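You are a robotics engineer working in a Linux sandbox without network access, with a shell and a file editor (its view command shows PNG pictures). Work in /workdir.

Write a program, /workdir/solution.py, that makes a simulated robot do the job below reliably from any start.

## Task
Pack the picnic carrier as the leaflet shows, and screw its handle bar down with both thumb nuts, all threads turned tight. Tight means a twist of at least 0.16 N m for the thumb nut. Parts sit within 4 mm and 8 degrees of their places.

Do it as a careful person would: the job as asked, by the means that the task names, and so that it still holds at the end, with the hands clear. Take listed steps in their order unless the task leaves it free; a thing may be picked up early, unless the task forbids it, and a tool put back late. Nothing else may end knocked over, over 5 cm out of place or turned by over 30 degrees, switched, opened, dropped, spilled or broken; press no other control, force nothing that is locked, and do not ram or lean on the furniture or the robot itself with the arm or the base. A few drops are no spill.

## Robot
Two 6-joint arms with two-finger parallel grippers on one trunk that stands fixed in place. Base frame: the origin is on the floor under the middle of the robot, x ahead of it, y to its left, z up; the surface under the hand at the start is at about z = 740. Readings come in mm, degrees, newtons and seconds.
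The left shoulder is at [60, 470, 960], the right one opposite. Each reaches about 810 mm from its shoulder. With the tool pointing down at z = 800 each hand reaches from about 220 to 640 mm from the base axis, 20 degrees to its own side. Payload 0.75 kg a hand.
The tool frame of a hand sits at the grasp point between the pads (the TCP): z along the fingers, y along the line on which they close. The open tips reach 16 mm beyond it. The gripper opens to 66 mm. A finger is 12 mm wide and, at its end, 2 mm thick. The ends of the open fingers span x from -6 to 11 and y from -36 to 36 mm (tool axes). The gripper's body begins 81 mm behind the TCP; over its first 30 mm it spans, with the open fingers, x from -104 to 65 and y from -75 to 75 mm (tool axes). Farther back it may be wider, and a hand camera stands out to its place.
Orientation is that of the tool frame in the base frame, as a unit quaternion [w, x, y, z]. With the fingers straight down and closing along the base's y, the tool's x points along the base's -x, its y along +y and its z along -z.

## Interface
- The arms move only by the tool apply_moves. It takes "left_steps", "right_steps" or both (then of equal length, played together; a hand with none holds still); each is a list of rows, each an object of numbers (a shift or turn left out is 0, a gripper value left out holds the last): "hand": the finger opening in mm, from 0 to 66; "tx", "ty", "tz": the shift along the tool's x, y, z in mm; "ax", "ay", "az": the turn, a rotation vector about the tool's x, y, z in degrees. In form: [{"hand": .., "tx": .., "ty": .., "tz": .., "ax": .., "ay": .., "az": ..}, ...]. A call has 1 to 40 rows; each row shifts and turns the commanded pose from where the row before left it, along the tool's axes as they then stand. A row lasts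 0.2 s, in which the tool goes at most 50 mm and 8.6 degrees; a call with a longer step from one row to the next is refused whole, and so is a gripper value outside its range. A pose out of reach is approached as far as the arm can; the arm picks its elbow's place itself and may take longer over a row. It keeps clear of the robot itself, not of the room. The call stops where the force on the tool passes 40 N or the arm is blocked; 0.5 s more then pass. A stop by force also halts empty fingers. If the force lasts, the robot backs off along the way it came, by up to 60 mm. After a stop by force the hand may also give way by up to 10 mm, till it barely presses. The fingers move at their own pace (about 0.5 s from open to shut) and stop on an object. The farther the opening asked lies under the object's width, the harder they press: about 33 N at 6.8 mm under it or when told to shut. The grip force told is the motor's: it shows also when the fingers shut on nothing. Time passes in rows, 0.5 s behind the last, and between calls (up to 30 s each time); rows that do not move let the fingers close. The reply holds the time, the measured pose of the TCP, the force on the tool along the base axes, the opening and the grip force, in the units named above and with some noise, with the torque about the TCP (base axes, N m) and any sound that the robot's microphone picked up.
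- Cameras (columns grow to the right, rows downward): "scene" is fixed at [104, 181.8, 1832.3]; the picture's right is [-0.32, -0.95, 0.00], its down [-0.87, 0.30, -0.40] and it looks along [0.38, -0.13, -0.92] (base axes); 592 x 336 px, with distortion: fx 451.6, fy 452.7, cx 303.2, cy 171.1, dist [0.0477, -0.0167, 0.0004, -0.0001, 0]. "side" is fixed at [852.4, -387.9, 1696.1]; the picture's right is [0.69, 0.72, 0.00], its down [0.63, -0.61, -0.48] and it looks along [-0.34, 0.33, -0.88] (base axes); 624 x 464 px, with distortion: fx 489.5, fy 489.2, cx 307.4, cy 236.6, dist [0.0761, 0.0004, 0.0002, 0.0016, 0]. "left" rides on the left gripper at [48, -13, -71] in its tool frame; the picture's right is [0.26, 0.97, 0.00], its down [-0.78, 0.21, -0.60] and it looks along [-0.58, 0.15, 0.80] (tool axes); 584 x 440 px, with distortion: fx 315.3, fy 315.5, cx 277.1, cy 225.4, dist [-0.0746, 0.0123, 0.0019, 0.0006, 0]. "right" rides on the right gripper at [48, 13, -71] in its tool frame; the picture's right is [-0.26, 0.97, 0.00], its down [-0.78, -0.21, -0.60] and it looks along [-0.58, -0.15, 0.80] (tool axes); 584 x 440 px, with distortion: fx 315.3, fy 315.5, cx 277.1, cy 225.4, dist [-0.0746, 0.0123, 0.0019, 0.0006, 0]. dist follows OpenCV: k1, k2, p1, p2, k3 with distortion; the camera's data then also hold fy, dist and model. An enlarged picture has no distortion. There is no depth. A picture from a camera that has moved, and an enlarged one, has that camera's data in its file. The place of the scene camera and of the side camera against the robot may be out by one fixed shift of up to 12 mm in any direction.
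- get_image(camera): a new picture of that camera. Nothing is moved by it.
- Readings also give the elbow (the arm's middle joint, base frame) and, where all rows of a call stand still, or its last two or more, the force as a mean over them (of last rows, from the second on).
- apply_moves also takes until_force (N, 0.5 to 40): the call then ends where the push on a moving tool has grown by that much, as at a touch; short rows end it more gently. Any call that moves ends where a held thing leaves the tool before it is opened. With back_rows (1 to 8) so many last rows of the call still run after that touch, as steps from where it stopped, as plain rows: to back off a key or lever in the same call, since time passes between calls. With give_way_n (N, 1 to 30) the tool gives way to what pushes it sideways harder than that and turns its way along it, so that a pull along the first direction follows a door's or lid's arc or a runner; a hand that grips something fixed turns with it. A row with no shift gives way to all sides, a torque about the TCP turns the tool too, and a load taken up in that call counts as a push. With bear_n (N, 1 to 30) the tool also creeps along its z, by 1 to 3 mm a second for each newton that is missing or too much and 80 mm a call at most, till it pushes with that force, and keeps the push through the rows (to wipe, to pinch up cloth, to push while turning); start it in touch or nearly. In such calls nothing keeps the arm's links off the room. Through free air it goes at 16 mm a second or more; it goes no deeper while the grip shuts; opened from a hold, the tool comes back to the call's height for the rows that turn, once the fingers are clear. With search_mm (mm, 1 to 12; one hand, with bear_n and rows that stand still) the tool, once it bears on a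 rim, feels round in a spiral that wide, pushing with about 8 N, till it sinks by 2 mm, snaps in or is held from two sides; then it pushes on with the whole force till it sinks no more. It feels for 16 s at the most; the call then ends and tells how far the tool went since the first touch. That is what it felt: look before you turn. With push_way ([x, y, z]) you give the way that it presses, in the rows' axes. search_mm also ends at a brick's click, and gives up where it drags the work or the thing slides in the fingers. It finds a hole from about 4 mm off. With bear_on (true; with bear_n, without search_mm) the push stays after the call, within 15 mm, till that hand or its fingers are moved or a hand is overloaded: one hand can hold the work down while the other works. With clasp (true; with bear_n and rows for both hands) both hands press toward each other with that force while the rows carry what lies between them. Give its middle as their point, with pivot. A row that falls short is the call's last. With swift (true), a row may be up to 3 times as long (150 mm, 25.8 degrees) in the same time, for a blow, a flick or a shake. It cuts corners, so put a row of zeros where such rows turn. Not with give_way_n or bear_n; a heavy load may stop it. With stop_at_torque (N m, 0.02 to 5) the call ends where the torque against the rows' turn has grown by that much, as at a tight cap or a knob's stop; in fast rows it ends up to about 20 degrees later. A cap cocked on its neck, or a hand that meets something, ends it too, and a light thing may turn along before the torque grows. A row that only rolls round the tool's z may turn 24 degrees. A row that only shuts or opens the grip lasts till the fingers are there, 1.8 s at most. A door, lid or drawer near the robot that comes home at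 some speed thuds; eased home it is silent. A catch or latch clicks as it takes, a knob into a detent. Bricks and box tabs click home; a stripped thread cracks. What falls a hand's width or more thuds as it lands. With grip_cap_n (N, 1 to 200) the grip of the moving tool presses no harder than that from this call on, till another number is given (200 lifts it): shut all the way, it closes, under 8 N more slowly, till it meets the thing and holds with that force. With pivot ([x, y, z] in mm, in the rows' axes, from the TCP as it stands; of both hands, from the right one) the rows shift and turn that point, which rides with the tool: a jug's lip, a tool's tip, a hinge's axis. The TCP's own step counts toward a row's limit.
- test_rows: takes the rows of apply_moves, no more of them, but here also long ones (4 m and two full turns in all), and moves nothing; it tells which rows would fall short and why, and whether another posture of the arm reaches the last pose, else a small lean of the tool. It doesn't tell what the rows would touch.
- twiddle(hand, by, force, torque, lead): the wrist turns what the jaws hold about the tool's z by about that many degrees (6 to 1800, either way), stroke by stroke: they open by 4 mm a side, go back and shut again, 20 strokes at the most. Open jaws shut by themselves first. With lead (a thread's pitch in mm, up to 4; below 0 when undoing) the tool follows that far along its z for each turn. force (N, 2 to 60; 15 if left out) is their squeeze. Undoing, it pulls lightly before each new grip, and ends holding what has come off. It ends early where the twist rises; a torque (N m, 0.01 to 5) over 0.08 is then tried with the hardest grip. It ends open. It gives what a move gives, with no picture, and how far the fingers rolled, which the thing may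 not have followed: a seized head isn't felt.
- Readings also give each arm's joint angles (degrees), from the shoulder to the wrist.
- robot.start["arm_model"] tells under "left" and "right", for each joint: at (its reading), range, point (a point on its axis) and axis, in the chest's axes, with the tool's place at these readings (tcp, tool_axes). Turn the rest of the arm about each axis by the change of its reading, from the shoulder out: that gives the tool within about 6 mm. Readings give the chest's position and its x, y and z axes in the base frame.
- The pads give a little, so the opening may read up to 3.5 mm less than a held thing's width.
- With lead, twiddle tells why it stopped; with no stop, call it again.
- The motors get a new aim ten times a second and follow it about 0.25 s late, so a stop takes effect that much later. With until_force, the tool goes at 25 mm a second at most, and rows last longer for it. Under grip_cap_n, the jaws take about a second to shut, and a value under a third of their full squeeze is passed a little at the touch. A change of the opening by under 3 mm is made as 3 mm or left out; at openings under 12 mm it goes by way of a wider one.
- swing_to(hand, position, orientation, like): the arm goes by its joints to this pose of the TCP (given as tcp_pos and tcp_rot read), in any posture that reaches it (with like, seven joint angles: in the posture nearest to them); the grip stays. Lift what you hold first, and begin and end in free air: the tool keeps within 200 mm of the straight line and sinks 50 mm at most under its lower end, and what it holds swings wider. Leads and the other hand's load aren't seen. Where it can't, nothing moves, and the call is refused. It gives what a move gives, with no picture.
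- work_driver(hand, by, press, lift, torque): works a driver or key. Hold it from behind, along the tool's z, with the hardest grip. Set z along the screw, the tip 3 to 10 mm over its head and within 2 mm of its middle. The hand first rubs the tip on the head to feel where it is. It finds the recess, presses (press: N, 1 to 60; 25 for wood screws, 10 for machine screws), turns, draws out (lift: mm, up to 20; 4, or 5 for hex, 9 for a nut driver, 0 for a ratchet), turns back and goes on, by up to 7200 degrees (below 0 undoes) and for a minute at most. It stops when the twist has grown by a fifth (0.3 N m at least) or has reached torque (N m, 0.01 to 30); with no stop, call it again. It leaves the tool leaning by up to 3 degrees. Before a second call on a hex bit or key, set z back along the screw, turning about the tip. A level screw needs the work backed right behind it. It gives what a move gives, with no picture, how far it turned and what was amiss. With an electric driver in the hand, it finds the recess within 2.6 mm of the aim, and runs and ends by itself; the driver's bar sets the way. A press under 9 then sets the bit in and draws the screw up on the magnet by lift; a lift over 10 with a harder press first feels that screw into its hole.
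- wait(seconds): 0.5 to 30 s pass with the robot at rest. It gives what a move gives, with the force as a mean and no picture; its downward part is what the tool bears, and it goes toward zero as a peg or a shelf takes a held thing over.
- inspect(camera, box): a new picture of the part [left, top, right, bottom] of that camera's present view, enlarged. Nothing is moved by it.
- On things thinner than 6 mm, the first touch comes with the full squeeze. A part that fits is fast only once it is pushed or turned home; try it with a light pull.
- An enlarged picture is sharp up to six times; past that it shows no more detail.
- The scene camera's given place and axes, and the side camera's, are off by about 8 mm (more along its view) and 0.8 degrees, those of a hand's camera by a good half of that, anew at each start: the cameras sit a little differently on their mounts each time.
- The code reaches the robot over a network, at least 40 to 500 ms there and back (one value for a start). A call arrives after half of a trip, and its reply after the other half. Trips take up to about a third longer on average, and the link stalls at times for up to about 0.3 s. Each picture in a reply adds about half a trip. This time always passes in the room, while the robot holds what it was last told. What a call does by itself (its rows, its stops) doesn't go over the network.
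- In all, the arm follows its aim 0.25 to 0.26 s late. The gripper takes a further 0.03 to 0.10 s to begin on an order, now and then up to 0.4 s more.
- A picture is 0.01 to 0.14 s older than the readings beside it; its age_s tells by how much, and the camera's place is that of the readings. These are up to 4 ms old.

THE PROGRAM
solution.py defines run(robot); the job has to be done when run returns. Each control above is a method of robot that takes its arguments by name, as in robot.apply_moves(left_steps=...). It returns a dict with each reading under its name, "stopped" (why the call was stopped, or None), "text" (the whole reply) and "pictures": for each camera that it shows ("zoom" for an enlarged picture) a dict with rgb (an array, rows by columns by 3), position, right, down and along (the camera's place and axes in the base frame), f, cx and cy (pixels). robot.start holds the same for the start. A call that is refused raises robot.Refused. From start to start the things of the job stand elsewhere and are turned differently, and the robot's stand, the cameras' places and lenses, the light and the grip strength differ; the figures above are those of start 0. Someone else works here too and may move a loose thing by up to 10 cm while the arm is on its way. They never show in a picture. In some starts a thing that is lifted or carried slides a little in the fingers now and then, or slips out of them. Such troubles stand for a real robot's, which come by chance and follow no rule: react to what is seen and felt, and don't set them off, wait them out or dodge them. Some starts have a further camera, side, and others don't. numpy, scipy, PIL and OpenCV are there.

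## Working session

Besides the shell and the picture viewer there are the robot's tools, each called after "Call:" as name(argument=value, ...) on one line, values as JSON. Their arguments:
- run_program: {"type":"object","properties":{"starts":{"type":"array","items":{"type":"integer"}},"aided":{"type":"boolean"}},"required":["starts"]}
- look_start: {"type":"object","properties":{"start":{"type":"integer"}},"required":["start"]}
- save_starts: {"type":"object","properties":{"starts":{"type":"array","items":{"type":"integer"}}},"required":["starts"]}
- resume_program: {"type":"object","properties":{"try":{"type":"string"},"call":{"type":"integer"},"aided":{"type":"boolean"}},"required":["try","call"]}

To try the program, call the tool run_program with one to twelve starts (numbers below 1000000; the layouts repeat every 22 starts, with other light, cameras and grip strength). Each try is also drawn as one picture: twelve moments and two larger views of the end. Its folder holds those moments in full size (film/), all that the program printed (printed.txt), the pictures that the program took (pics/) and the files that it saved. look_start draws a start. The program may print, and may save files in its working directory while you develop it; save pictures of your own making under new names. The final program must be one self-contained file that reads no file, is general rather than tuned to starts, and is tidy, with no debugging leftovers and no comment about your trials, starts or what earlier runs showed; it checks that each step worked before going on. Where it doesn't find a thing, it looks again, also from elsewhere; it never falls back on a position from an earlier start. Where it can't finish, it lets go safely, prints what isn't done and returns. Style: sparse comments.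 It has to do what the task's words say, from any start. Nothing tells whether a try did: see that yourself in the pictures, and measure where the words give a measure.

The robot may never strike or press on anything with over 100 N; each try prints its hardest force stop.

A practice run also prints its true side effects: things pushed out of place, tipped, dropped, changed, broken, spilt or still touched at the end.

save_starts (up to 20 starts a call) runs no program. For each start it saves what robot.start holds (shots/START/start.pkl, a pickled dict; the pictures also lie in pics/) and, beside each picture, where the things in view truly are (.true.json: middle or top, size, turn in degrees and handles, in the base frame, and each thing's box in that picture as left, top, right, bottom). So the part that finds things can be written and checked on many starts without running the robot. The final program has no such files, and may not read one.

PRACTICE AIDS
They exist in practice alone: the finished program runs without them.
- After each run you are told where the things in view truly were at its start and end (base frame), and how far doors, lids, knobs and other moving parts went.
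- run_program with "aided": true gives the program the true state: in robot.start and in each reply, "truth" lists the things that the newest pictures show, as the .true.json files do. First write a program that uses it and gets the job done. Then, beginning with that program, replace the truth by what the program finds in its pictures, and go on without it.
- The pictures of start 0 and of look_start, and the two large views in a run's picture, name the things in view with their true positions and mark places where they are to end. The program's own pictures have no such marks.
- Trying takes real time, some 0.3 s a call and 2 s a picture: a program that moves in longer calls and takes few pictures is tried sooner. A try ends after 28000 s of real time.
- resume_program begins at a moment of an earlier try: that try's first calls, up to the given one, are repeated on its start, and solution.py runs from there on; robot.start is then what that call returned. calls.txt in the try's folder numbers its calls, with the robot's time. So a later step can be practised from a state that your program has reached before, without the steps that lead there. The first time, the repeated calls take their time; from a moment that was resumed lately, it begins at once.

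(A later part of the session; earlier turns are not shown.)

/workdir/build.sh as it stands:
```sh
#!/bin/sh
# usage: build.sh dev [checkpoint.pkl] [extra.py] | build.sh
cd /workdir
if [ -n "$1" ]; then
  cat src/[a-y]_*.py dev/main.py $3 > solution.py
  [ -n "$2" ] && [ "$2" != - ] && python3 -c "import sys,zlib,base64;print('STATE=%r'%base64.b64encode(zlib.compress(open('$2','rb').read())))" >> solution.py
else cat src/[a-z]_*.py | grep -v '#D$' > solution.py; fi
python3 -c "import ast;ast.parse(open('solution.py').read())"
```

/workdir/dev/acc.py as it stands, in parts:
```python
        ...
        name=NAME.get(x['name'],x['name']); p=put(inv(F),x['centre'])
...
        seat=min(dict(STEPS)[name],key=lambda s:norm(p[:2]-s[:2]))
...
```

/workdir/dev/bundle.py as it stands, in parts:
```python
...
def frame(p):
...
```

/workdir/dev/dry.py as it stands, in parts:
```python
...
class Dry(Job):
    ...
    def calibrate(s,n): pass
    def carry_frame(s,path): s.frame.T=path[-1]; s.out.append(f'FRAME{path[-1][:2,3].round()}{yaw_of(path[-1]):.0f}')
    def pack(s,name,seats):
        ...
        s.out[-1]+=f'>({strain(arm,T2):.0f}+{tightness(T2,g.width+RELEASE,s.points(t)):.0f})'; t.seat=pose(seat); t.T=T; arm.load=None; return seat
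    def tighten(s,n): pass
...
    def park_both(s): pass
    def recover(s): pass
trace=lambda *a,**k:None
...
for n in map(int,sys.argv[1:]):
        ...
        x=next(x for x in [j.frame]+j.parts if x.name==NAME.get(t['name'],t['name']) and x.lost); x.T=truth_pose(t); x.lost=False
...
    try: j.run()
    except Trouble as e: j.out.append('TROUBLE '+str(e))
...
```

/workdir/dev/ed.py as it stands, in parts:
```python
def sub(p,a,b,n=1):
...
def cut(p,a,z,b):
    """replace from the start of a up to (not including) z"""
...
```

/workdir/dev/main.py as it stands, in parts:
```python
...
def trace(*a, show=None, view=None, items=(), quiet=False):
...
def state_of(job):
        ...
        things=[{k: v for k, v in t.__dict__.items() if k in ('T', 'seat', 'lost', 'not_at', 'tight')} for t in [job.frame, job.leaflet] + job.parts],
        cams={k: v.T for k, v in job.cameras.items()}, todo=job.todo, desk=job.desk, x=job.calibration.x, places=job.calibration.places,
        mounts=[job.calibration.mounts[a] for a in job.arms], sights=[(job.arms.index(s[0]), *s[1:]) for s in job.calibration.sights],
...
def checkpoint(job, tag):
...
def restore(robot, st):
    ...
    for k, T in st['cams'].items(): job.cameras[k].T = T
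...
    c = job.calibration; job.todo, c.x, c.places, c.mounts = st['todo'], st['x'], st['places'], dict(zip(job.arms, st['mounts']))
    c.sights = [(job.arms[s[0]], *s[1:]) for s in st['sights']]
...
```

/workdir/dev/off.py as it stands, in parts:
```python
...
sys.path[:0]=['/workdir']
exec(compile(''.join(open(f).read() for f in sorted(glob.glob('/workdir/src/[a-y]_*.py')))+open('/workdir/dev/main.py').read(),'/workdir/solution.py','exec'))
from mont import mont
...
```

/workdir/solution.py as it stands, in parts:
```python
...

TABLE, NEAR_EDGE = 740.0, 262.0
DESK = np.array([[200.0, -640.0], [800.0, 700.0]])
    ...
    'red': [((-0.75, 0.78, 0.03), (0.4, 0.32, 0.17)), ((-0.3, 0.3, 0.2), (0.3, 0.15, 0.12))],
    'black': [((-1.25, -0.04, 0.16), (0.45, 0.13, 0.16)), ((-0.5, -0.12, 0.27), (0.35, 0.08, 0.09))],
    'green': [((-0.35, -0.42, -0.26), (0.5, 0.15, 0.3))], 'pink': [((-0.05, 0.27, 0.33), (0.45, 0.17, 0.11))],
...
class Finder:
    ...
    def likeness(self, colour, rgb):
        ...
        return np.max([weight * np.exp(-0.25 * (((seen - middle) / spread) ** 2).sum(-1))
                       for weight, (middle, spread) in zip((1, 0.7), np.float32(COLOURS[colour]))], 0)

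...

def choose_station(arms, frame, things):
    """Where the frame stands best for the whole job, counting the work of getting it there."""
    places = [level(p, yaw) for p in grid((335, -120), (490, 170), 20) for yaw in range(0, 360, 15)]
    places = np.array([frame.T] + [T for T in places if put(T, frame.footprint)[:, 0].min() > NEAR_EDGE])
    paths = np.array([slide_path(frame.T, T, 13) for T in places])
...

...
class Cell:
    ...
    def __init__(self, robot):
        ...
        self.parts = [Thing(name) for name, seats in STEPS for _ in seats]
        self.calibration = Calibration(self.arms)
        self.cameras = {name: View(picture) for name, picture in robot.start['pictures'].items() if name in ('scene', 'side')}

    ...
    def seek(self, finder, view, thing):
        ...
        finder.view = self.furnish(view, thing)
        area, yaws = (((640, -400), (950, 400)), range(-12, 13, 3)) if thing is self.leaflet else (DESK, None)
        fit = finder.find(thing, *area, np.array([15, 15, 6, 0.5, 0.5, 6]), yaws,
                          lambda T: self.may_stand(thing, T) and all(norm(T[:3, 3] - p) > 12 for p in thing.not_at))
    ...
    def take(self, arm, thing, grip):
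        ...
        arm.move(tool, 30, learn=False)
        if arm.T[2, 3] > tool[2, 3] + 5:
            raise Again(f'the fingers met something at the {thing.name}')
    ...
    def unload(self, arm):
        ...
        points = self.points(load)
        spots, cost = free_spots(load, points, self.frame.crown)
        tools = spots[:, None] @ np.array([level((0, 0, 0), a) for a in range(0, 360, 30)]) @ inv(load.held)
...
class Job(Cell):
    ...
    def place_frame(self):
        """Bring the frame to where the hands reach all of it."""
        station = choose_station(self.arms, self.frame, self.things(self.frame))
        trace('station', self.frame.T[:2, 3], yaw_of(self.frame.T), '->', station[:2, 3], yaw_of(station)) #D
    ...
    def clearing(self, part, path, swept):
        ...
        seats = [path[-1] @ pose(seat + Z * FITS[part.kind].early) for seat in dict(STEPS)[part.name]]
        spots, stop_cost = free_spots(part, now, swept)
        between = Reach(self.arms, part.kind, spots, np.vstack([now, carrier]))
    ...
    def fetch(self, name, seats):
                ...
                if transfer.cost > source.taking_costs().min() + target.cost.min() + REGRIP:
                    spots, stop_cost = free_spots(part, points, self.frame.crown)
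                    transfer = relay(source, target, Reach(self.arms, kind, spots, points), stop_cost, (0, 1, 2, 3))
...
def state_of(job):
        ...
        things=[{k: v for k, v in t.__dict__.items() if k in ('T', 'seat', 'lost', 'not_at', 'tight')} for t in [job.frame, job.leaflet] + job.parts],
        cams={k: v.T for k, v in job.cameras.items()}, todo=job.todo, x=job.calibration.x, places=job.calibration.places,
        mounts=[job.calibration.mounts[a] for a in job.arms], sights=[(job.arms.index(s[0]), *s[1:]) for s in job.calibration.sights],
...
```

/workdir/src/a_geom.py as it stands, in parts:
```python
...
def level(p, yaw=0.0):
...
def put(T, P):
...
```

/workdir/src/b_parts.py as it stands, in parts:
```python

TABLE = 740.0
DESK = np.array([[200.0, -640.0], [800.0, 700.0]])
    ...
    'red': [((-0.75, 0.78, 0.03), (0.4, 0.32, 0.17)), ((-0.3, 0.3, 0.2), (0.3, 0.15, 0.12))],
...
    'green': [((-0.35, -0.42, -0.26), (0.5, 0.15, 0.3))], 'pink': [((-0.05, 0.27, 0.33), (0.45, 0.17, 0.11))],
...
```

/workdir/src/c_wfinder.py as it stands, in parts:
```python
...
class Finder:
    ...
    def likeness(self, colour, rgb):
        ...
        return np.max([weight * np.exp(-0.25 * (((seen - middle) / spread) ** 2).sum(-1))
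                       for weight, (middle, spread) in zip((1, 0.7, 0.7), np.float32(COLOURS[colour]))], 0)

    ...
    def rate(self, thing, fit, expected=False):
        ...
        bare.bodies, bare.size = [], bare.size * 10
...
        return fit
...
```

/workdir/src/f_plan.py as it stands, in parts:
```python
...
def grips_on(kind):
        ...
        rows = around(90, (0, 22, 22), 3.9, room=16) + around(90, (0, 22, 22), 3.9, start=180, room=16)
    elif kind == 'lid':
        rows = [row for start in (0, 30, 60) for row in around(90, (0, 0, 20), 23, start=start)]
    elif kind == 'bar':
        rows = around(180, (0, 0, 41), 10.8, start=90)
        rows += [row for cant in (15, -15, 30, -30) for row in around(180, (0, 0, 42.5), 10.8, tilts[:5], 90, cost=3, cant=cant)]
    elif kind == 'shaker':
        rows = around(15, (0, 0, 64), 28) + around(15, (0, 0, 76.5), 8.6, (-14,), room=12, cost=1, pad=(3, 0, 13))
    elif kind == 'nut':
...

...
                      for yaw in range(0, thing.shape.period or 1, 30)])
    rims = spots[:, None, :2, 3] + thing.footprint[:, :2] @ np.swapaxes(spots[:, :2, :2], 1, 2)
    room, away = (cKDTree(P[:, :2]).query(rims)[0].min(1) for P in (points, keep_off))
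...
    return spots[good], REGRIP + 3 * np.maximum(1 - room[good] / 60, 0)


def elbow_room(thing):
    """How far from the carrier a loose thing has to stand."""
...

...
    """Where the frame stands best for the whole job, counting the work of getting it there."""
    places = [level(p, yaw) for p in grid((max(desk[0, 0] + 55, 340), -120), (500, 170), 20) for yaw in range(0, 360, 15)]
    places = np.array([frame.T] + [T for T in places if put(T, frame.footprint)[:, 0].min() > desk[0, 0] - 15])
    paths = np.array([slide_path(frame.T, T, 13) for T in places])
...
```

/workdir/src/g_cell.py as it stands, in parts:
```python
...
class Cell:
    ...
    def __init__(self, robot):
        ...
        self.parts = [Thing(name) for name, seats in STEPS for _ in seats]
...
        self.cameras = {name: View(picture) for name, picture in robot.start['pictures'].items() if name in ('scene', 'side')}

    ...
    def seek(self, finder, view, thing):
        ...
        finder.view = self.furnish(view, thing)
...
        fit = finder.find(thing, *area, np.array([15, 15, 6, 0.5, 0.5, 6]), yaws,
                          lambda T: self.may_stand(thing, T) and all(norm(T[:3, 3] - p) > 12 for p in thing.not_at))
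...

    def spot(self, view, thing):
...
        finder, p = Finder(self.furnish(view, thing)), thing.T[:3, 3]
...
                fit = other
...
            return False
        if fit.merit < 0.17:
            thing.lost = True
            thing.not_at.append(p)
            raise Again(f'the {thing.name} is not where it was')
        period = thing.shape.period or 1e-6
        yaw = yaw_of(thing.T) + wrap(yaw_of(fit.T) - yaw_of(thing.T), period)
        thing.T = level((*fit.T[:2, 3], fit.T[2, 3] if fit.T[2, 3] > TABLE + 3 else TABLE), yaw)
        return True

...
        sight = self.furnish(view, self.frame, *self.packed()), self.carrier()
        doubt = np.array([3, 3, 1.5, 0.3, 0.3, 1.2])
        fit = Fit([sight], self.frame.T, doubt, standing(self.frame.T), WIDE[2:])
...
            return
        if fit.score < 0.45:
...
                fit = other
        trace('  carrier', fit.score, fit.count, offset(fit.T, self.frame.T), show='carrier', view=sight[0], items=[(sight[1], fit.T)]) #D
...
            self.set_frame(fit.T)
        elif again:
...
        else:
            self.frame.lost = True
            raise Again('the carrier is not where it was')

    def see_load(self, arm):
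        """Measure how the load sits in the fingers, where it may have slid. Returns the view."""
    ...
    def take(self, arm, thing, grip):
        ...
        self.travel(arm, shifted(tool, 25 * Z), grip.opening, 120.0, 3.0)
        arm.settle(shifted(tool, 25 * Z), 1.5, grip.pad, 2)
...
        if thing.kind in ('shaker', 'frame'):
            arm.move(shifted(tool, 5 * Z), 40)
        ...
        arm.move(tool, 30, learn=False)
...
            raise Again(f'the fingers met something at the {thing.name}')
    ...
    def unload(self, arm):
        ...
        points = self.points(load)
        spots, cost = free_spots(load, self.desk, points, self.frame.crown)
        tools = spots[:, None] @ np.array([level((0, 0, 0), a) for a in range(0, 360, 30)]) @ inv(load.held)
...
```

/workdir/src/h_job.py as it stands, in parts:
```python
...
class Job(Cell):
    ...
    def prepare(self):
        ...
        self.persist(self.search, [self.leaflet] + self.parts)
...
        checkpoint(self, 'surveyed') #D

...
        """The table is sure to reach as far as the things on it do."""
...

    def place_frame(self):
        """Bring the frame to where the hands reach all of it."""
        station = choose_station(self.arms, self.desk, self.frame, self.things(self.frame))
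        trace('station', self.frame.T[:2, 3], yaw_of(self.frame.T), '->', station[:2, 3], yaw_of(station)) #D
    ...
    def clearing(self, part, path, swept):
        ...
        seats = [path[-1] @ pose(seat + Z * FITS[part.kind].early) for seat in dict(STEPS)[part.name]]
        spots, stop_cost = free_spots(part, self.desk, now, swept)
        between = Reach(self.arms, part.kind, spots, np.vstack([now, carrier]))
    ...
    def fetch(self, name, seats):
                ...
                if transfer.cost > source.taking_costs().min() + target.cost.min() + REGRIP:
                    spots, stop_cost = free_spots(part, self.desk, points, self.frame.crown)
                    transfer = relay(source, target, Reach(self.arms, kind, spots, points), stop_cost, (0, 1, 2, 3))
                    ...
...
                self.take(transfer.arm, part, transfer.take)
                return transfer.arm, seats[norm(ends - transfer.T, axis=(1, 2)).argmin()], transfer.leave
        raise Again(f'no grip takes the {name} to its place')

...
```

```bash
cd /workdir && cat dev/ed.py && python3 - <<'E'
exec(open('dev/ed.py').read())
B,F,G,H,W='src/b_parts.py','src/f_plan.py','src/g_cell.py','src/h_job.py','src/c_wfinder.py'
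sub(B,"TABLE, NEAR_EDGE = 740.0, 262.0","TABLE = 740.0")
sub(B,"""    'black': [((-1.25, -0.04, 0.16), (0.45, 0.13, 0.16)), ((-0.5, -0.12, 0.27), (0.35, 0.08, 0.09))],""",
"""    'black': [((-1.25, -0.04, 0.16), (0.45, 0.13, 0.16)), ((-0.5, -0.12, 0.27), (0.35, 0.08, 0.09)),
              ((-0.3, -0.24, 0.48), (0.25, 0.07, 0.1))],""")
sub(W,"zip((1, 0.7), np.float32","zip((1, 0.7, 0.7), np.float32")
cut(F,"def free_spots(","def elbow_room",'''def free_spots(thing, desk, points, keep_off):
    """Poses on the desk where the thing could stand, and the cost of putting it down there."""
    spots = np.array([level(p, yaw) for p in grid(np.maximum(desk[0] + 15, (275, -560)), np.minimum(desk[1], (640, 560)), 30)
                      for yaw in range(0, thing.shape.period or 1, 30)])
    rims = spots[:, None, :2, 3] + thing.footprint[:, :2] @ np.swapaxes(spots[:, :2, :2], 1, 2)
    room, away = (cKDTree(P[:, :2]).query(rims)[0].min(1) for P in (points, keep_off))
    good = (room > 18) & (away > elbow_room(thing) + 12) & ((rims > desk[0]) & (rims < desk[1])).all((1, 2))
    return spots[good], REGRIP + 3 * np.maximum(1 - room[good] / 60, 0)


''')
sub(F,"def choose_station(arms, frame, things):","def choose_station(arms, desk, frame, things):")
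sub(F,"""grid((335, -120), (490, 170), 20) for yaw in range(0, 360, 15)]""","""grid((max(desk[0, 0] + 55, 340), -120), (500, 170), 20) for yaw in range(0, 360, 15)]""")
sub(F,"put(T, frame.footprint)[:, 0].min() > NEAR_EDGE]","put(T, frame.footprint)[:, 0].min() > desk[0, 0] - 15]")
sub(G,"free_spots(load, points, self.frame.crown)","free_spots(load, self.desk, points, self.frame.crown)")
sub(H,"free_spots(part, now, swept)","free_spots(part, self.desk, now, swept)")
sub(H,"free_spots(part, points, self.frame.crown)","free_spots(part, self.desk, points, self.frame.crown)",2)
sub(H,"choose_station(self.arms, self.frame,","choose_station(self.arms, self.desk, self.frame,")
sub(G,"        self.calibration = Calibration(self.arms)\n","        self.calibration, self.desk = Calibration(self.arms), DESK\n")
sub(H,"""        checkpoint(self, 'surveyed') #D
""","""        self.measure_desk()
        checkpoint(self, 'surveyed') #D

    def measure_desk(self):
        \"\"\"The table is sure to reach as far as the things on it do.\"\"\"
        rims = np.vstack([put(thing.T, thing.footprint)[:, :2] for thing in self.things()])
        self.desk = np.array([rims.min(0), rims.max(0)])
""")
sub(G,"""        area, yaws = (((640, -400), (950, 400)), range(-12, 13, 3)) if thing is self.leaflet else (DESK, None)
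""","""        area, yaws = np.clip(self.desk + [[-110], [110]], *DESK), None
        if thing is self.leaflet:
            area, yaws = ((640, -400), (950, 400)), range(-12, 13, 3)
""")
cut(G,"    def spot(self","        period = thing.shape.period or 1e-6",'''    def spot(self, view, thing):
        """Find a loose thing in a hand's view, at or near where it was. False if that place is out of sight."""
        finder, p = Finder(self.furnish(view, thing)), thing.T[:3, 3]
        doubt = np.array([4, 4, 4, 3, 3, 4]) if p[2] > TABLE + 3 else ON_TABLE
        fit = finder.rate(thing, locate(finder.view, thing.shape, thing.T, 10, doubt), True)
        hidden = fit.shown < 0.3
        if fit.merit < 0.45 and not hidden:
            other = finder.find(thing, p - 125, p + 125, ON_TABLE, None, lambda T: self.may_stand(thing, T))
            if other and other.merit > fit.merit and (other.score > fit.score or fit.merit < 0.17):
                fit = other
        trace('spot', thing.name, fit.merit, fit.score, offset(fit.T, thing.T), fit.shown, show='spot', view=finder.view, items=[(thing.shape, fit.T)]) #D
        if fit.merit < 0.17 and hidden:
            return False
        if fit.merit < 0.17:
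            thing.lost = True
            thing.not_at.append(p)
            raise Again(f'the {thing.name} is not where it was')
''')
sub(G,"""        thing.T = level((*fit.T[:2, 3], fit.T[2, 3] if fit.T[2, 3] > TABLE + 3 else TABLE), yaw)
""","""        thing.T = level((*fit.T[:2, 3], fit.T[2, 3] if fit.T[2, 3] > TABLE + 3 else TABLE), yaw)
        return True
""")
sub(W,"""        shown = fit.count / max(len(bare.outline(thing.shape, fit.T)[0]), 1)
        fit.merit = fit.score * max(self.paint(thing, fit.T), 0.5 * expected) * min(shown / 0.6, 1)""",
"""        fit.shown = fit.count / max(len(bare.outline(thing.shape, fit.T)[0]), 1)
        fit.merit = fit.score * max(self.paint(thing, fit.T), 0.5 * expected) * min(fit.shown / 0.6, 1)""")
cut(G,"    def see_carrier(","    def see_load(",'''    def see_carrier(self, arm, view, again=True):
        """Correct the carrier's pose by a hand's view, if that shows enough of it."""
        sight = self.furnish(view, self.frame, *self.packed()), self.carrier()
        doubt = np.array([3, 3, 1.5, 0.3, 0.3, 1.2])
        fit = Fit([sight], self.frame.T, doubt, standing(self.frame.T), WIDE[2:])
        if fit.count < 90:
            trace('  carrier hidden', fit.score, fit.count, offset(fit.T, self.frame.T)) #D
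            return
        if fit.score < 0.45:
            other = locate(*sight, standing(self.frame.T), 20, doubt * [4, 4, 1, 1, 1, 3], (-4, -2, 0, 2, 4))
            if other.score * min(other.count / fit.count, 1) > fit.score + 0.08 + 20 / fit.count:
                fit = other
        trace('  carrier', fit.score, fit.count, offset(fit.T, self.frame.T), show='carrier', view=sight[0], items=[(sight[1], fit.T)]) #D
        if fit.score > 0.2:
            self.set_frame(fit.T)
        elif again:
            self.see_carrier(arm, arm.look(), False)
        else:
            self.frame.lost = True
            raise Again('the carrier is not where it was')

''')
sub(G,"""        arm.settle(shifted(tool, 25 * Z), 1.5, grip.pad, 2)
""","""        arm.settle(shifted(tool, 25 * Z), 1.5, grip.pad, 2)
        near = Finder(self.furnish(arm.look(), thing)) #D
        fit = near.rate(thing, Fit([(near.view, thing.shape)], thing.T, np.array([2, 2, 1, 0.5, 0.5, 1.5]), None, WIDE), True) #D
        trace('  near', thing.name, fit.merit, fit.score, fit.shown, fit.count, offset(fit.T, thing.T), show='near', view=near.view, items=[(thing.shape, fit.T)]) #D
""")
sub(G,"if arm.T[2, 3] > tool[2, 3] + 5:","if arm.T[2, 3] > tool[2, 3] + 8:")
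sub(H,"""            else:
                self.take(transfer.arm, part, transfer.take)
""","""            else:
                if kind == 'lid':
                    # In the hand, the lid hides the carrier.
                    self.travel(transfer.arm, shifted(transfer.T @ transfer.leave.G, 50 * Z), 66)
                    self.see_carrier(transfer.arm, transfer.arm.look())
                self.take(transfer.arm, part, transfer.take)
""")
sub('dev/main.py',"todo=job.todo, x=","todo=job.todo, desk=job.desk, x=")
sub('dev/main.py',"    c = job.calibration; job.todo","    job.desk = st.get('desk', DESK)\n    c = job.calibration; job.todo")
sub('dev/dry.py',"    try: j.run()","    j.measure_desk(); j.desk[1,0]=800\n    try: j.run()")
sub('dev/dry.py',"    def tighten(s,n): pass","    def tighten(s,n): pass\n    def travel(s,*a): pass\n    def see_carrier(s,*a): pass")
sub('dev/dry.py',"trace=lambda *a,**k:None","trace=lambda *a,**k:None\nArm.look=lambda s:None")
sub('dev/dry.py',"s.out.append('FRAME')","s.out.append(f'FRAME{path[-1][:2,3].round()}{yaw_of(path[-1]):.0f}')")
sub('dev/acc.py',"if name=='nut': continue","if name in ('nut','leaflet'): continue")
E
(timeout 560 python3 dev/dry.py 3 7 9 12 1 16 17 > /tmp/d0.txt 2>&1 & timeout 560 python3 dev/dry.py 18 19 0 2 4 5 6 > /tmp/d1.txt 2>&1; wait); cat /tmp/d0.txt /tmp/d1.txt
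```

```text
def sub(p,a,b,n=1):
    p='/workdir/'+p; s=open(p).read(); assert s.count(a)==n,(p,a,s.count(a)); open(p,'w').write(s.replace(a,b))
def cut(p,a,z,b):
    """replace from the start of a up to (not including) z"""
    p='/workdir/'+p; s=open(p).read(); assert s.count(a)==1,(p,a,s.count(a)); i=s.index(a); j=s.index(z,i+1) if z else len(s); open(p,'w').write(s[:i]+b+s[j:])
3 15s 15 FRAME[395.  20.]-105 green:l0.0(0+0)>(0+0) divid:r20.0(0+0)>(0+0) white:l0.0(0+0)>(0+0) pink :l0.0(0+0)>(0+0) lid:l0.0(0+0)>(0+0) shake:r14.0(0+0)>(1+3) flask:r0.0(0+0)>(0+0) flask:r0.0(0+0)>(0+0) cup:r0.0(0+0)>(0+0) cup:r0.0(0+0)>(1+0) bar:r25.0(1+0)>(0+0) nut:r0.0(0+0)>(0+0) nut:r42.0(1+0)v nut:l0.0(0+0)>(0+0)
7 19s 19 cup:r10.0(0+0)v nut:r0.0(0+0)v FRAME[355.   0.]-90 green:l0.0(0+0)>(0+0) divid:r0.0(0+0)>(2+0) white:l0.0(0+0)>(0+0) pink :l0.0(1+0)>(0+0) lid:l0.0(0+0)>(0+0) shake:r42.0(0+0)v shake:r14.0(0+0)>(1+3) flask:r0.0(0+0)>(0+0) flask:r10.0(0+0)>(0+0) cup:r0.0(0+0)>(0+0) cup:r0.0(0+0)>(0+0) bar:r10.0(0+0)>(0+0) nut:r0.0(0+0)>(0+0) nut:r30.0(0+0)v nut:l30.0(1+0)v nut:l0.0(0+0)>(0+0)
9 19s 20 flask:r10.0(0+0)v divid:r10.0(0+0)v shake:r30.0(0+0)v FRAME[386. -20.]-90 green:l10.0(0+0)>(0+0) divid:r20.0(1+0)>(0+0) white:l10.0(0+0)>(0+0) pink :l0.0(0+0)>(0+0) lid:l0.0(0+0)>(0+0) shake:r14.0(0+0)>(0+3) flask:r0.0(0+0)>(0+0) flask:r10.0(0+0)>(0+0) cup:r0.0(0+0)>(0+0) cup:r42.0(1+0)v cup:r0.0(0+0)>(0+0) bar:r10.0(0+0)>(0+0) nut:r30.0(0+0)v nut:r0.0(0+0)>(0+0) nut:l42.0(1+0)v nut:l0.0(0+0)>(0+0)
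12 22s 20 cup:r10.0(0+0)v divid:r0.0(0+0)v shake:l0.0(0+0)v FRAME[340.  60.]-90 green:l0.0(0+0)>(0+0) divid:r20.0(0+0)>(0+0) white:l0.0(0+0)>(0+0) pink :l0.0(0+0)>(0+0) lid:l0.0(0+0)>(0+0) shake:l14.0(0+0)>(0+3) flask:r0.0(0+0)>(0+0) flask:r20.0(0+0)>(0+1) cup:r0.0(0+0)>(0+0) cup:r42.0(1+0)v cup:r10.0(0+0)>(0+0) bar:r20.0(0+0)>(0+0) nut:r0.0(0+0)>(0+0) nut:r20.0(0+0)v nut:l20.0(1+0)v nut:l0.0(0+0)>(0+0)
1 17s 18 divid:r0.0(0+0)v FRAME[340.   0.]90 green:l0.0(0+0)>(0+0) divid:r0.0(0+0)>(0+0) white:l0.0(0+0)>(0+0) pink :l0.0(0+0)>(0+0) lid:l10.0(0+0)>(0+0) shake:r14.0(0+0)>(2+3) flask:r10.0(0+0)>(0+0) flask:l10.0(0+0)>(0+0) cup:l20.0(0+0)>(0+1) cup:l30.0(1+0)v cup:l0.0(0+0)>(0+0) bar:r10.0(0+0)>(0+0) nut:r0.0(0+0)>(0+0) nut:r30.0(0+0)v nut:l20.0(0+0)v nut:l0.0(0+0)>(0+0)
16 22s 19 flask:r0.0(0+0)v nut:r0.0(0+0)v FRAME[340.   0.]-75 green:l0.0(0+0)>(0+0) divid:r0.0(0+0)>(1+0) white:l0.0(0+0)>(0+0) pink :l10.0(0+0)>(0+0) lid:l0.0(0+0)>(0+0) shake:r14.0(0+0)>(0+3) flask:r0.0(0+0)>(0+0) flask:l20.0(0+0)v flask:l10.0(0+0)>(1+0) cup:r0.0(0+0)>(0+0) cup:r0.0(0+0)>(0+0) bar:r10.0(0+0)>(0+0) nut:r0.0(0+0)>(0+0) nut:r30.0(0+0)v nut:l30.0(0+0)v nut:l0.0(0+0)>(0+0)
17 20s 19 nut:r0.0(0+0)v divid:l0.0(0+0)v FRAME[360.   0.]-90 green:l0.0(0+0)>(0+0) divid:l0.0(0+0)>(0+0) white:l0.0(0+0)>(0+0) pink :l0.0(0+0)>(0+0) lid:l0.0(0+0)>(0+0) shake:r14.0(0+0)>(1+3) flask:r0.0(0+0)>(0+0) flask:r30.0(0+0)v flask:r0.0(0+0)>(0+0) cup:r0.0(0+0)>(0+0) cup:r0.0(0+0)>(0+0) bar:r10.0(0+0)>(0+0) nut:r0.0(0+0)>(0+0) nut:r42.0(1+0)v nut:l20.0(1+0)v nut:l0.0(0+0)>(0+0)
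18 24s 21 nut:r0.0(0+0)v nut:r0.0(0+0)v cup:r0.0(0+0)v FRAME[360.   0.]-75 green:l20.0(0+0)>(0+0) divid:r0.0(0+0)>(1+0) white:l0.0(0+0)>(0+0) pink :l0.0(0+0)>(0+0) lid:l0.0(0+0)>(0+0) shake:r14.0(0+0)>(0+3) flask:r0.0(0+0)>(0+0) flask:l42.0(0+0)v flask:l10.0(0+0)>(2+0) cup:r0.0(0+0)>(0+0) cup:r30.0(1+0)v cup:r0.0(0+0)>(0+0) bar:r10.0(0+0)>(0+0) nut:r0.0(0+0)>(0+0) nut:r30.0(0+0)v nut:l30.0(2+0)v nut:l0.0(0+0)>(0+0)
19 20s 18 flask:r0.0(0+0)v cup:r0.0(0+0)v FRAME[ 380. -100.]-15 green:l10.0(1+0)>(0+1) divid:r0.0(0+0)>(0+0) white:l10.0(0+0)>(0+1) pink :l10.0(0+0)>(0+0) lid:r20.0(0+0)>(0+0) shake:r14.0(0+0)>(0+3) flask:r0.0(0+0)>(0+0) flask:r10.0(0+0)>(0+0) cup:r0.0(0+0)>(0+0) cup:r0.0(0+0)>(0+0) bar:r0.0(0+0)>(0+0) nut:r10.0(0+0)v nut:r0.0(0+0)>(0+0) nut:r30.0(1+0)v nut:r0.0(0+0)>(1+0)
0 19s 20 divid:l0.0(0+0)v FRAME[360.   0.]-90 green:l0.0(0+0)>(0+0) divid:l0.0(0+0)>(0+0) white:l0.0(0+0)>(0+0) pink :l0.0(0+0)>(0+0) lid:l0.0(0+0)>(0+0) shake:r14.0(0+0)>(1+3) flask:r30.0(0+0)v flask:r0.0(0+0)>(0+0) flask:r54.0(2+0)v flask:r0.0(0+0)>(0+0) cup:r10.0(1+0)>(0+0) cup:r30.0(1+0)v cup:r0.0(0+0)>(0+0) bar:r10.0(0+0)>(0+0) nut:r0.0(0+0)>(0+0) nut:r30.0(0+0)v nut:l30.0(1+0)v nut:l0.0(0+0)>(0+0)
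2 22s 18 nut:r0.0(0+0)v nut:r0.0(0+0)v divid:r0.0(0+0)v FRAME[ 360. -100.]-75 green:l10.0(0+0)>(0+1) divid:r0.0(0+0)>(0+0) white:l10.0(0+0)>(0+1) pink :l10.0(0+0)>(0+0) lid:l10.0(0+0)>(2+0) shake:r14.0(0+0)>(0+3) flask:r0.0(0+0)>(0+0) flask:r0.0(0+0)>(0+0) cup:r0.0(0+0)>(0+0) cup:r42.0(1+0)v cup:r0.0(0+0)>(0+0) bar:r0.0(0+0)>(0+0) nut:r0.0(0+0)>(0+0) nut:r0.0(0+0)>(2+0)
4 20s 17 nut:r0.0(0+0)v FRAME[360. -40.]150 green:l10.0(0+0)>(0+0) divid:r0.0(0+0)>(0+0) white:l10.0(0+0)>(1+0) pink :l10.0(0+0)>(1+0) lid:l20.0(0+0)>(1+0) shake:r14.0(0+0)>(0+3) flask:r0.0(0+0)>(0+0) flask:r0.0(1+0)>(0+0) cup:r0.0(0+0)>(0+0) cup:r42.0(1+3)v cup:r0.0(0+0)>(0+0) bar:r0.0(0+0)>(0+0) nut:r0.0(0+0)>(0+0) nut:r10.0(1+0)v nut:r0.0(0+0)>(1+0)
5 18s 18 cup:r0.0(0+0)v FRAME[360.   0.]-75 green:l10.0(0+0)>(0+0) divid:r0.0(0+0)>(1+0) white:l0.0(0+0)>(0+0) pink :l10.0(1+0)>(0+0) lid:l0.0(0+0)>(0+0) shake:r14.0(0+0)>(0+3) flask:r0.0(0+0)>(0+0) flask:r0.0(0+0)>(0+0) cup:r0.0(0+0)>(0+0) cup:r30.0(0+0)v cup:r0.0(0+0)>(0+0) bar:r10.0(0+0)>(0+0) nut:r0.0(0+0)>(0+0) nut:r10.0(0+0)v nut:l30.0(1+0)v nut:l0.0(0+0)>(0+0)
6 24s 20 cup:r10.0(0+0)v nut:r20.0(0+0)v divid:r0.0(0+0)v shake:r0.0(0+0)v FRAME[360.   0.]-75 green:l0.0(0+0)>(0+0) divid:r0.0(0+1)>(1+0) white:l0.0(0+0)>(0+0) pink :l0.0(0+0)>(0+0) lid:l0.0(0+0)>(0+0) shake:r14.0(0+0)>(0+3) flask:r0.0(0+0)>(0+0) flask:r10.0(0+0)>(1+0) cup:r0.0(0+0)>(0+0) cup:r20.0(1+0)>(0+1) bar:r10.0(0+0)>(0+0) nut:r0.0(0+0)>(0+0) nut:r30.0(1+0)v nut:l30.0(1+0)v nut:l0.0(0+0)>(0+0)
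```

```bash
cd /workdir && ./build.sh dev
```

```text
(no output)
```

Call:
run_program(starts=[9,11,12,13,16,17,18,19], aided=true)

```text
start 9: the program ran to its end; ended at 1199 s after 709 calls; force stops 0; side effects: none; picture: runs/032_start9/film.png
truly, at the start (base frame, mm): carrier frame middle [468.0, 184.0, 836.0], turned -178.0 degrees; green tier middle [661.0, 520.0, 763.0], turned 0.0 degrees; white tier middle [418.0, 502.0, 763.0], turned -137.0 degrees; pink tier middle [612.0, 355.0, 763.0], turned 9.0 degrees; cross divider middle [440.0, -86.0, 755.0], turned -128.0 degrees; tier lid middle [427.0, 333.0, 754.0], turned -87.0 degrees; sake flask middle [353.0, 31.0, 798.0], turned -128.0 degrees; sake cup middle [583.0, -11.0, 754.0], turned 52.0 degrees; sake flask middle [566.0, -168.0, 798.0], turned -95.0 degrees; sake cup middle [384.0, -291.0, 754.0], turned -80.0 degrees; spice shaker middle [487.0, 41.0, 780.0], turned 90.0 degrees; handle bar middle [576.0, -303.0, 765.0], turned -158.0 degrees; thumb nut middle [636.0, 92.0, 748.0], turned 79.0 degrees; thumb nut middle [629.0, -138.0, 748.0], turned -77.0 degrees; leaflet middle [817.0, 164.0, 873.0], turned -91.0 degrees
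truly, at the end (base frame, mm): carrier frame middle [383.0, -21.0, 836.0], turned -90.0 degrees; green tier middle [383.0, 25.0, 778.0], turned 0.0 degrees; white tier middle [382.0, 25.0, 820.0], turned -180.0 degrees; pink tier middle [381.0, 25.0, 862.0], turned 0.0 degrees; cross divider middle [382.0, 26.0, 778.0], turned 1.0 degrees; tier lid middle [381.0, 25.0, 895.0], turned 0.0 degrees; sake flask middle [350.0, -68.0, 812.0], turned -83.0 degrees; sake cup middle [349.0, -68.0, 864.0], turned -97.0 degrees; sake flask middle [416.0, -69.0, 812.0], turned 160.0 degrees; sake cup middle [415.0, -68.0, 864.0], turned 13.0 degrees; spice shaker middle [384.0, -112.0, 794.0], turned -30.0 degrees; handle bar middle [382.0, -21.0, 938.0], turned -90.0 degrees; thumb nut middle [382.0, 98.0, 931.0], turned -144.0 degrees; thumb nut middle [384.0, -140.0, 931.0], turned -52.0 degrees
FINISHED real 749
END []

start 11: the program ran to its end; ended at 1153 s after 729 calls; force stops 0; side effects: none; picture: runs/032_start11/film.png
truly, at the start (base frame, mm): carrier frame middle [478.0, 9.0, 836.0], turned -92.0 degrees; green tier middle [635.0, 430.0, 763.0], turned 167.0 degrees; white tier middle [464.0, 518.0, 763.0], turned -1.0 degrees; pink tier middle [567.0, 269.0, 763.0], turned -97.0 degrees; cross divider middle [329.0, -73.0, 755.0], turned -10.0 degrees; tier lid middle [363.0, 319.0, 754.0], turned 144.0 degrees; sake flask middle [542.0, -252.0, 798.0], turned -93.0 degrees; sake cup middle [363.0, 106.0, 754.0], turned 4.0 degrees; sake flask middle [649.0, -250.0, 798.0], turned -67.0 degrees; sake cup middle [698.0, -429.0, 754.0], turned -118.0 degrees; spice shaker middle [614.0, -122.0, 780.0], turned 71.0 degrees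; handle bar middle [443.0, -356.0, 765.0], turned -22.0 degrees; thumb nut middle [368.0, -171.0, 748.0], turned 162.0 degrees; thumb nut middle [301.0, -234.0, 748.0], turned -177.0 degrees
truly, at the end (base frame, mm): carrier frame middle [339.0, 22.0, 836.0], turned -88.0 degrees; green tier middle [337.0, 68.0, 778.0], turned -88.0 degrees; white tier middle [338.0, 68.0, 820.0], turned -88.0 degrees; pink tier middle [338.0, 67.0, 862.0], turned -88.0 degrees; cross divider middle [337.0, 69.0, 778.0], turned 2.0 degrees; tier lid middle [338.0, 67.0, 895.0], turned 93.0 degrees; sake flask middle [374.0, -25.0, 812.0], turned 74.0 degrees; sake cup middle [309.0, -25.0, 864.0], turned -12.0 degrees; sake flask middle [307.0, -26.0, 812.0], turned -4.0 degrees; sake cup middle [373.0, -23.0, 864.0], turned -10.0 degrees; spice shaker middle [342.0, -69.0, 794.0], turned -32.0 degrees; handle bar middle [340.0, 21.0, 938.0], turned 92.0 degrees; thumb nut middle [336.0, 141.0, 931.0], turned 179.0 degrees; thumb nut middle [343.0, -97.0, 931.0], turned -14.0 degrees
FINISHED real 713
END []

start 12: the program ran to its end; ended at 1307 s after 729 calls; force stops 0; side effects: none; picture: runs/032_start12/film.png
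truly, at the start (base frame, mm): carrier frame middle [428.0, 207.0, 836.0], turned 2.0 degrees; green tier middle [587.0, 584.0, 763.0], turned 6.0 degrees; white tier middle [374.0, 567.0, 763.0], turned -79.0 degrees; pink tier middle [586.0, 403.0, 763.0], turned -73.0 degrees; cross divider middle [416.0, -99.0, 755.0], turned -106.0 degrees; tier lid middle [388.0, 386.0, 754.0], turned 3.0 degrees; sake flask middle [576.0, -115.0, 798.0], turned -127.0 degrees; sake cup middle [414.0, 15.0, 754.0], turned 151.0 degrees; sake flask middle [296.0, -156.0, 798.0], turned -44.0 degrees; sake cup middle [578.0, -11.0, 754.0], turned 0.0 degrees; spice shaker middle [464.0, 77.0, 780.0], turned -78.0 degrees; handle bar middle [497.0, -313.0, 765.0], turned -175.0 degrees; thumb nut middle [380.0, -241.0, 748.0], turned 6.0 degrees; thumb nut middle [458.0, -219.0, 748.0], turned 77.0 degrees
truly, at the end (base frame, mm): carrier frame middle [341.0, 57.0, 836.0], turned -90.0 degrees; green tier middle [341.0, 104.0, 778.0], turned 0.0 degrees; white tier middle [341.0, 104.0, 820.0], turned 179.0 degrees; pink tier middle [342.0, 103.0, 862.0], turned -91.0 degrees; tier lid middle [342.0, 103.0, 895.0], turned -90.0 degrees; sake flask middle [374.0, 10.0, 812.0], turned -126.0 degrees; sake cup middle [309.0, 11.0, 864.0], turned 60.0 degrees; sake flask middle [308.0, 11.0, 812.0], turned -133.0 degrees; sake cup middle [374.0, 10.0, 864.0], turned 121.0 degrees; spice shaker middle [340.0, -34.0, 794.0], turned -48.0 degrees; handle bar middle [340.0, 56.0, 938.0], turned -90.0 degrees; thumb nut middle [340.0, -62.0, 931.0], turned -6.0 degrees; thumb nut middle [341.0, 176.0, 931.0], turned 166.0 degrees
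FINISHED real 775
END []

start 13: the program ran to its end; ended at 597 s after 366 calls; force stops 0; side effects: none; picture: runs/032_start13/film.png
truly, at the start (base frame, mm): carrier frame middle [424.0, 7.0, 836.0], turned 175.0 degrees; green tier middle [629.0, 323.0, 763.0], turned 20.0 degrees; white tier middle [368.0, 376.0, 763.0], turned -53.0 degrees; pink tier middle [586.0, 170.0, 763.0], turned -90.0 degrees; cross divider middle [513.0, -167.0, 755.0], turned 57.0 degrees; tier lid middle [363.0, 205.0, 754.0], turned -126.0 degrees; sake flask middle [638.0, -140.0, 798.0], turned 40.0 degrees; sake cup middle [379.0, -167.0, 754.0], turned 140.0 degrees; sake flask middle [288.0, -214.0, 798.0], turned -35.0 degrees; sake cup middle [669.0, -364.0, 754.0], turned 42.0 degrees; spice shaker middle [349.0, -356.0, 780.0], turned -8.0 degrees; handle bar middle [481.0, -440.0, 765.0], turned 52.0 degrees; thumb nut middle [293.0, -108.0, 748.0], turned -50.0 degrees; thumb nut middle [395.0, -286.0, 748.0], turned -146.0 degrees
truly, at the end (base frame, mm): carrier frame middle [398.0, 23.0, 836.0], turned -135.0 degrees; green tier middle [431.0, 56.0, 778.0], turned 45.0 degrees; white tier middle [430.0, 56.0, 820.0], turned -135.0 degrees; pink tier middle [430.0, 56.0, 862.0], turned -135.0 degrees; tier lid middle [430.0, 57.0, 895.0], turned 45.0 degrees; sake flask middle [592.0, -53.0, 762.0], turned -13.0 degrees; sake cup middle [379.0, -167.0, 754.0], turned 140.0 degrees; sake flask middle [387.0, -34.0, 812.0], turned 52.0 degrees; sake cup middle [669.0, -364.0, 754.0], turned 42.0 degrees; spice shaker middle [333.0, -41.0, 794.0], turned 146.0 degrees; handle bar middle [481.0, -440.0, 765.0], turned 52.0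 degrees; thumb nut middle [522.0, -538.0, 748.0], turned 176.0 degrees; thumb nut middle [395.0, -286.0, 748.0], turned -146.0 degrees
Trouble('the flask is nowhere to be seen')
END ['flask', 'cup', 'cup', 'bar', 'nut', 'nut']

start 16: the program ran to its end; ended at 1061 s after 667 calls; force stops 0; side effects: none; picture: runs/032_start16/film.png
truly, at the start (base frame, mm): carrier frame middle [452.0, -17.0, 836.0], turned -89.0 degrees; green tier middle [647.0, 424.0, 763.0], turned -166.0 degrees; white tier middle [452.0, 439.0, 763.0], turned -8.0 degrees; pink tier middle [571.0, 234.0, 763.0], turned -172.0 degrees; cross divider middle [370.0, -318.0, 755.0], turned -84.0 degrees; tier lid middle [278.0, 206.0, 754.0], turned -96.0 degrees; sake flask middle [568.0, 104.0, 798.0], turned 161.0 degrees; sake cup middle [303.0, -200.0, 754.0], turned 85.0 degrees; sake flask middle [341.0, -123.0, 798.0], turned -13.0 degrees; sake cup middle [549.0, -296.0, 754.0], turned -138.0 degrees; spice shaker middle [500.0, -227.0, 780.0], turned 8.0 degrees; handle bar middle [506.0, -487.0, 765.0], turned 110.0 degrees; thumb nut middle [571.0, -78.0, 748.0], turned -151.0 degrees; thumb nut middle [302.0, -58.0, 748.0], turned 135.0 degrees
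truly, at the end (base frame, mm): carrier frame middle [341.0, -5.0, 836.0], turned -77.0 degrees; green tier middle [331.0, 41.0, 778.0], turned -77.0 degrees; white tier middle [331.0, 40.0, 820.0], turned 13.0 degrees; pink tier middle [331.0, 40.0, 862.0], turned -167.0 degrees; cross divider middle [331.0, 40.0, 778.0], turned 103.0 degrees; tier lid middle [331.0, 40.0, 895.0], turned -168.0 degrees; sake flask middle [383.0, -43.0, 812.0], turned 130.0 degrees; sake cup middle [383.0, -44.0, 864.0], turned -168.0 degrees; sake flask middle [319.0, -58.0, 812.0], turned -60.0 degrees; sake cup middle [319.0, -59.0, 864.0], turned -79.0 degrees; spice shaker middle [361.0, -94.0, 794.0], turned -83.0 degrees; handle bar middle [341.0, -6.0, 938.0], turned -77.0 degrees; thumb nut middle [314.0, 111.0, 931.0], turned 39.0 degrees; thumb nut middle [368.0, -121.0, 931.0], turned 126.0 degrees
FINISHED real 658
END []

start 17: the program ran to its end; ended at 1067 s after 638 calls; force stops 0; side effects: none; picture: runs/032_start17/film.png
truly, at the start (base frame, mm): carrier frame middle [469.0, 36.0, 836.0], turned -93.0 degrees; green tier middle [579.0, 516.0, 763.0], turned -155.0 degrees; white tier middle [397.0, 502.0, 763.0], turned -68.0 degrees; pink tier middle [563.0, 282.0, 763.0], turned 27.0 degrees; cross divider middle [316.0, 105.0, 755.0], turned 158.0 degrees; tier lid middle [378.0, 254.0, 754.0], turned 92.0 degrees; sake flask middle [680.0, -253.0, 798.0], turned 91.0 degrees; sake cup middle [296.0, -350.0, 754.0], turned 27.0 degrees; sake flask middle [522.0, -212.0, 798.0], turned -168.0 degrees; sake cup middle [329.0, -272.0, 754.0], turned -37.0 degrees; spice shaker middle [595.0, -189.0, 780.0], turned -90.0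 degrees; handle bar middle [607.0, -458.0, 765.0], turned -163.0 degrees; thumb nut middle [386.0, -163.0, 748.0], turned 121.0 degrees; thumb nut middle [330.0, -113.0, 748.0], turned -27.0 degrees
truly, at the end (base frame, mm): carrier frame middle [342.0, 2.0, 836.0], turned -90.0 degrees; green tier middle [341.0, 48.0, 778.0], turned -180.0 degrees; white tier middle [341.0, 47.0, 820.0], turned -180.0 degrees; pink tier middle [342.0, 48.0, 862.0], turned 0.0 degrees; cross divider middle [341.0, 48.0, 778.0], turned 90.0 degrees; tier lid middle [341.0, 48.0, 895.0], turned 90.0 degrees; sake flask middle [375.0, -44.0, 812.0], turned 108.0 degrees; sake cup middle [374.0, -45.0, 864.0], turned 102.0 degrees; sake flask middle [309.0, -45.0, 812.0], turned 147.0 degrees; sake cup middle [309.0, -45.0, 864.0], turned -83.0 degrees; spice shaker middle [342.0, -89.0, 794.0], turned 164.0 degrees; handle bar middle [342.0, 2.0, 938.0], turned -90.0 degrees; thumb nut middle [341.0, 121.0, 931.0], turned 96.0 degrees; thumb nut middle [342.0, -117.0, 931.0], turned 96.0 degrees
FINISHED real 666
END []

start 18: the program ran to its end; ended at 930 s after 523 calls; force stops 0; side effects: none; picture: runs/032_start18/film.png
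truly, at the start (base frame, mm): carrier frame middle [440.0, 19.0, 836.0], turned 0.0 degrees; green tier middle [710.0, 406.0, 763.0], turned -113.0 degrees; white tier middle [493.0, 476.0, 763.0], turned 91.0 degrees; pink tier middle [579.0, 211.0, 763.0], turned 115.0 degrees; cross divider middle [320.0, -211.0, 755.0], turned 107.0 degrees; tier lid middle [351.0, 276.0, 754.0], turned -60.0 degrees; sake flask middle [643.0, 81.0, 798.0], turned -142.0 degrees; sake cup middle [495.0, -104.0, 754.0], turned -64.0 degrees; sake flask middle [487.0, -200.0, 798.0], turned -159.0 degrees; sake cup middle [628.0, -90.0, 754.0], turned -44.0 degrees; spice shaker middle [631.0, -278.0, 780.0], turned -107.0 degrees; handle bar middle [461.0, -372.0, 765.0], turned -14.0 degrees; thumb nut middle [280.0, -84.0, 748.0], turned 77.0 degrees; thumb nut middle [413.0, -100.0, 748.0], turned 81.0 degrees
truly, at the end (base frame, mm): carrier frame middle [333.0, 7.0, 836.0], turned 90.0 degrees; green tier middle [333.0, -41.0, 778.0], turned 180.0 degrees; white tier middle [333.0, -41.0, 820.0], turned 180.0 degrees; pink tier middle [334.0, -41.0, 862.0], turned 0.0 degrees; tier lid middle [334.0, -41.0, 895.0], turned 180.0 degrees; sake flask middle [643.0, 81.0, 798.0], turned -142.0 degrees; sake cup middle [495.0, -104.0, 754.0], turned -64.0 degrees; sake flask middle [487.0, -200.0, 798.0], turned -159.0 degrees; sake cup middle [628.0, -90.0, 754.0], turned -44.0 degrees; spice shaker middle [326.0, -217.0, 754.0], turned -61.0 degrees; handle bar middle [461.0, -372.0, 765.0], turned -14.0 degrees; thumb nut middle [399.0, -254.0, 748.0], turned -29.0 degrees; thumb nut middle [520.0, -283.0, 748.0], turned 111.0 degrees
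Trouble('the shaker is nowhere to be seen')
END ['shaker', 'flask', 'flask', 'cup', 'cup', 'bar', 'nut', 'nut']

start 19: the program ran to its end; ended at 1416 s after 739 calls; force stops 0; side effects: none; picture: runs/032_start19/film.png
truly, at the start (base frame, mm): carrier frame middle [490.0, -32.0, 836.0], turned -87.0 degrees; green tier middle [689.0, 368.0, 763.0], turned -21.0 degrees; white tier middle [440.0, 441.0, 763.0], turned 16.0 degrees; pink tier middle [490.0, 209.0, 763.0], turned -90.0 degrees; cross divider middle [386.0, -302.0, 755.0], turned -107.0 degrees; tier lid middle [304.0, 121.0, 754.0], turned -173.0 degrees; sake flask middle [338.0, -106.0, 798.0], turned 105.0 degrees; sake cup middle [300.0, -3.0, 754.0], turned 155.0 degrees; sake flask middle [631.0, -332.0, 798.0], turned 88.0 degrees; sake cup middle [533.0, -232.0, 754.0], turned 127.0 degrees; spice shaker middle [378.0, -469.0, 780.0], turned -166.0 degrees; handle bar middle [593.0, -496.0, 765.0], turned -4.0 degrees; thumb nut middle [648.0, -128.0, 748.0], turned 12.0 degrees; thumb nut middle [655.0, -426.0, 748.0], turned -134.0 degrees
truly, at the end (base frame, mm): carrier frame middle [381.0, -101.0, 836.0], turned -17.0 degrees; green tier middle [335.0, -87.0, 778.0], turned -107.0 degrees; white tier middle [336.0, -87.0, 820.0], turned 163.0 degrees; pink tier middle [336.0, -86.0, 862.0], turned 163.0 degrees; cross divider middle [334.0, -87.0, 778.0], turned 162.0 degrees; tier lid middle [337.0, -85.0, 895.0], turned 73.0 degrees; sake flask middle [436.0, -83.0, 812.0], turned -48.0 degrees; sake cup middle [416.0, -144.0, 864.0], turned 13.0 degrees; sake flask middle [417.0, -146.0, 812.0], turned 25.0 degrees; sake cup middle [437.0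, -81.0, 864.0], turned 46.0 degrees; spice shaker middle [467.0, -128.0, 794.0], turned 166.0 degrees; handle bar middle [380.0, -101.0, 938.0], turned -17.0 degrees; thumb nut middle [495.0, -136.0, 931.0], turned 50.0 degrees; thumb nut middle [267.0, -66.0, 931.0], turned 95.0 degrees
FINISHED real 765
END []
```

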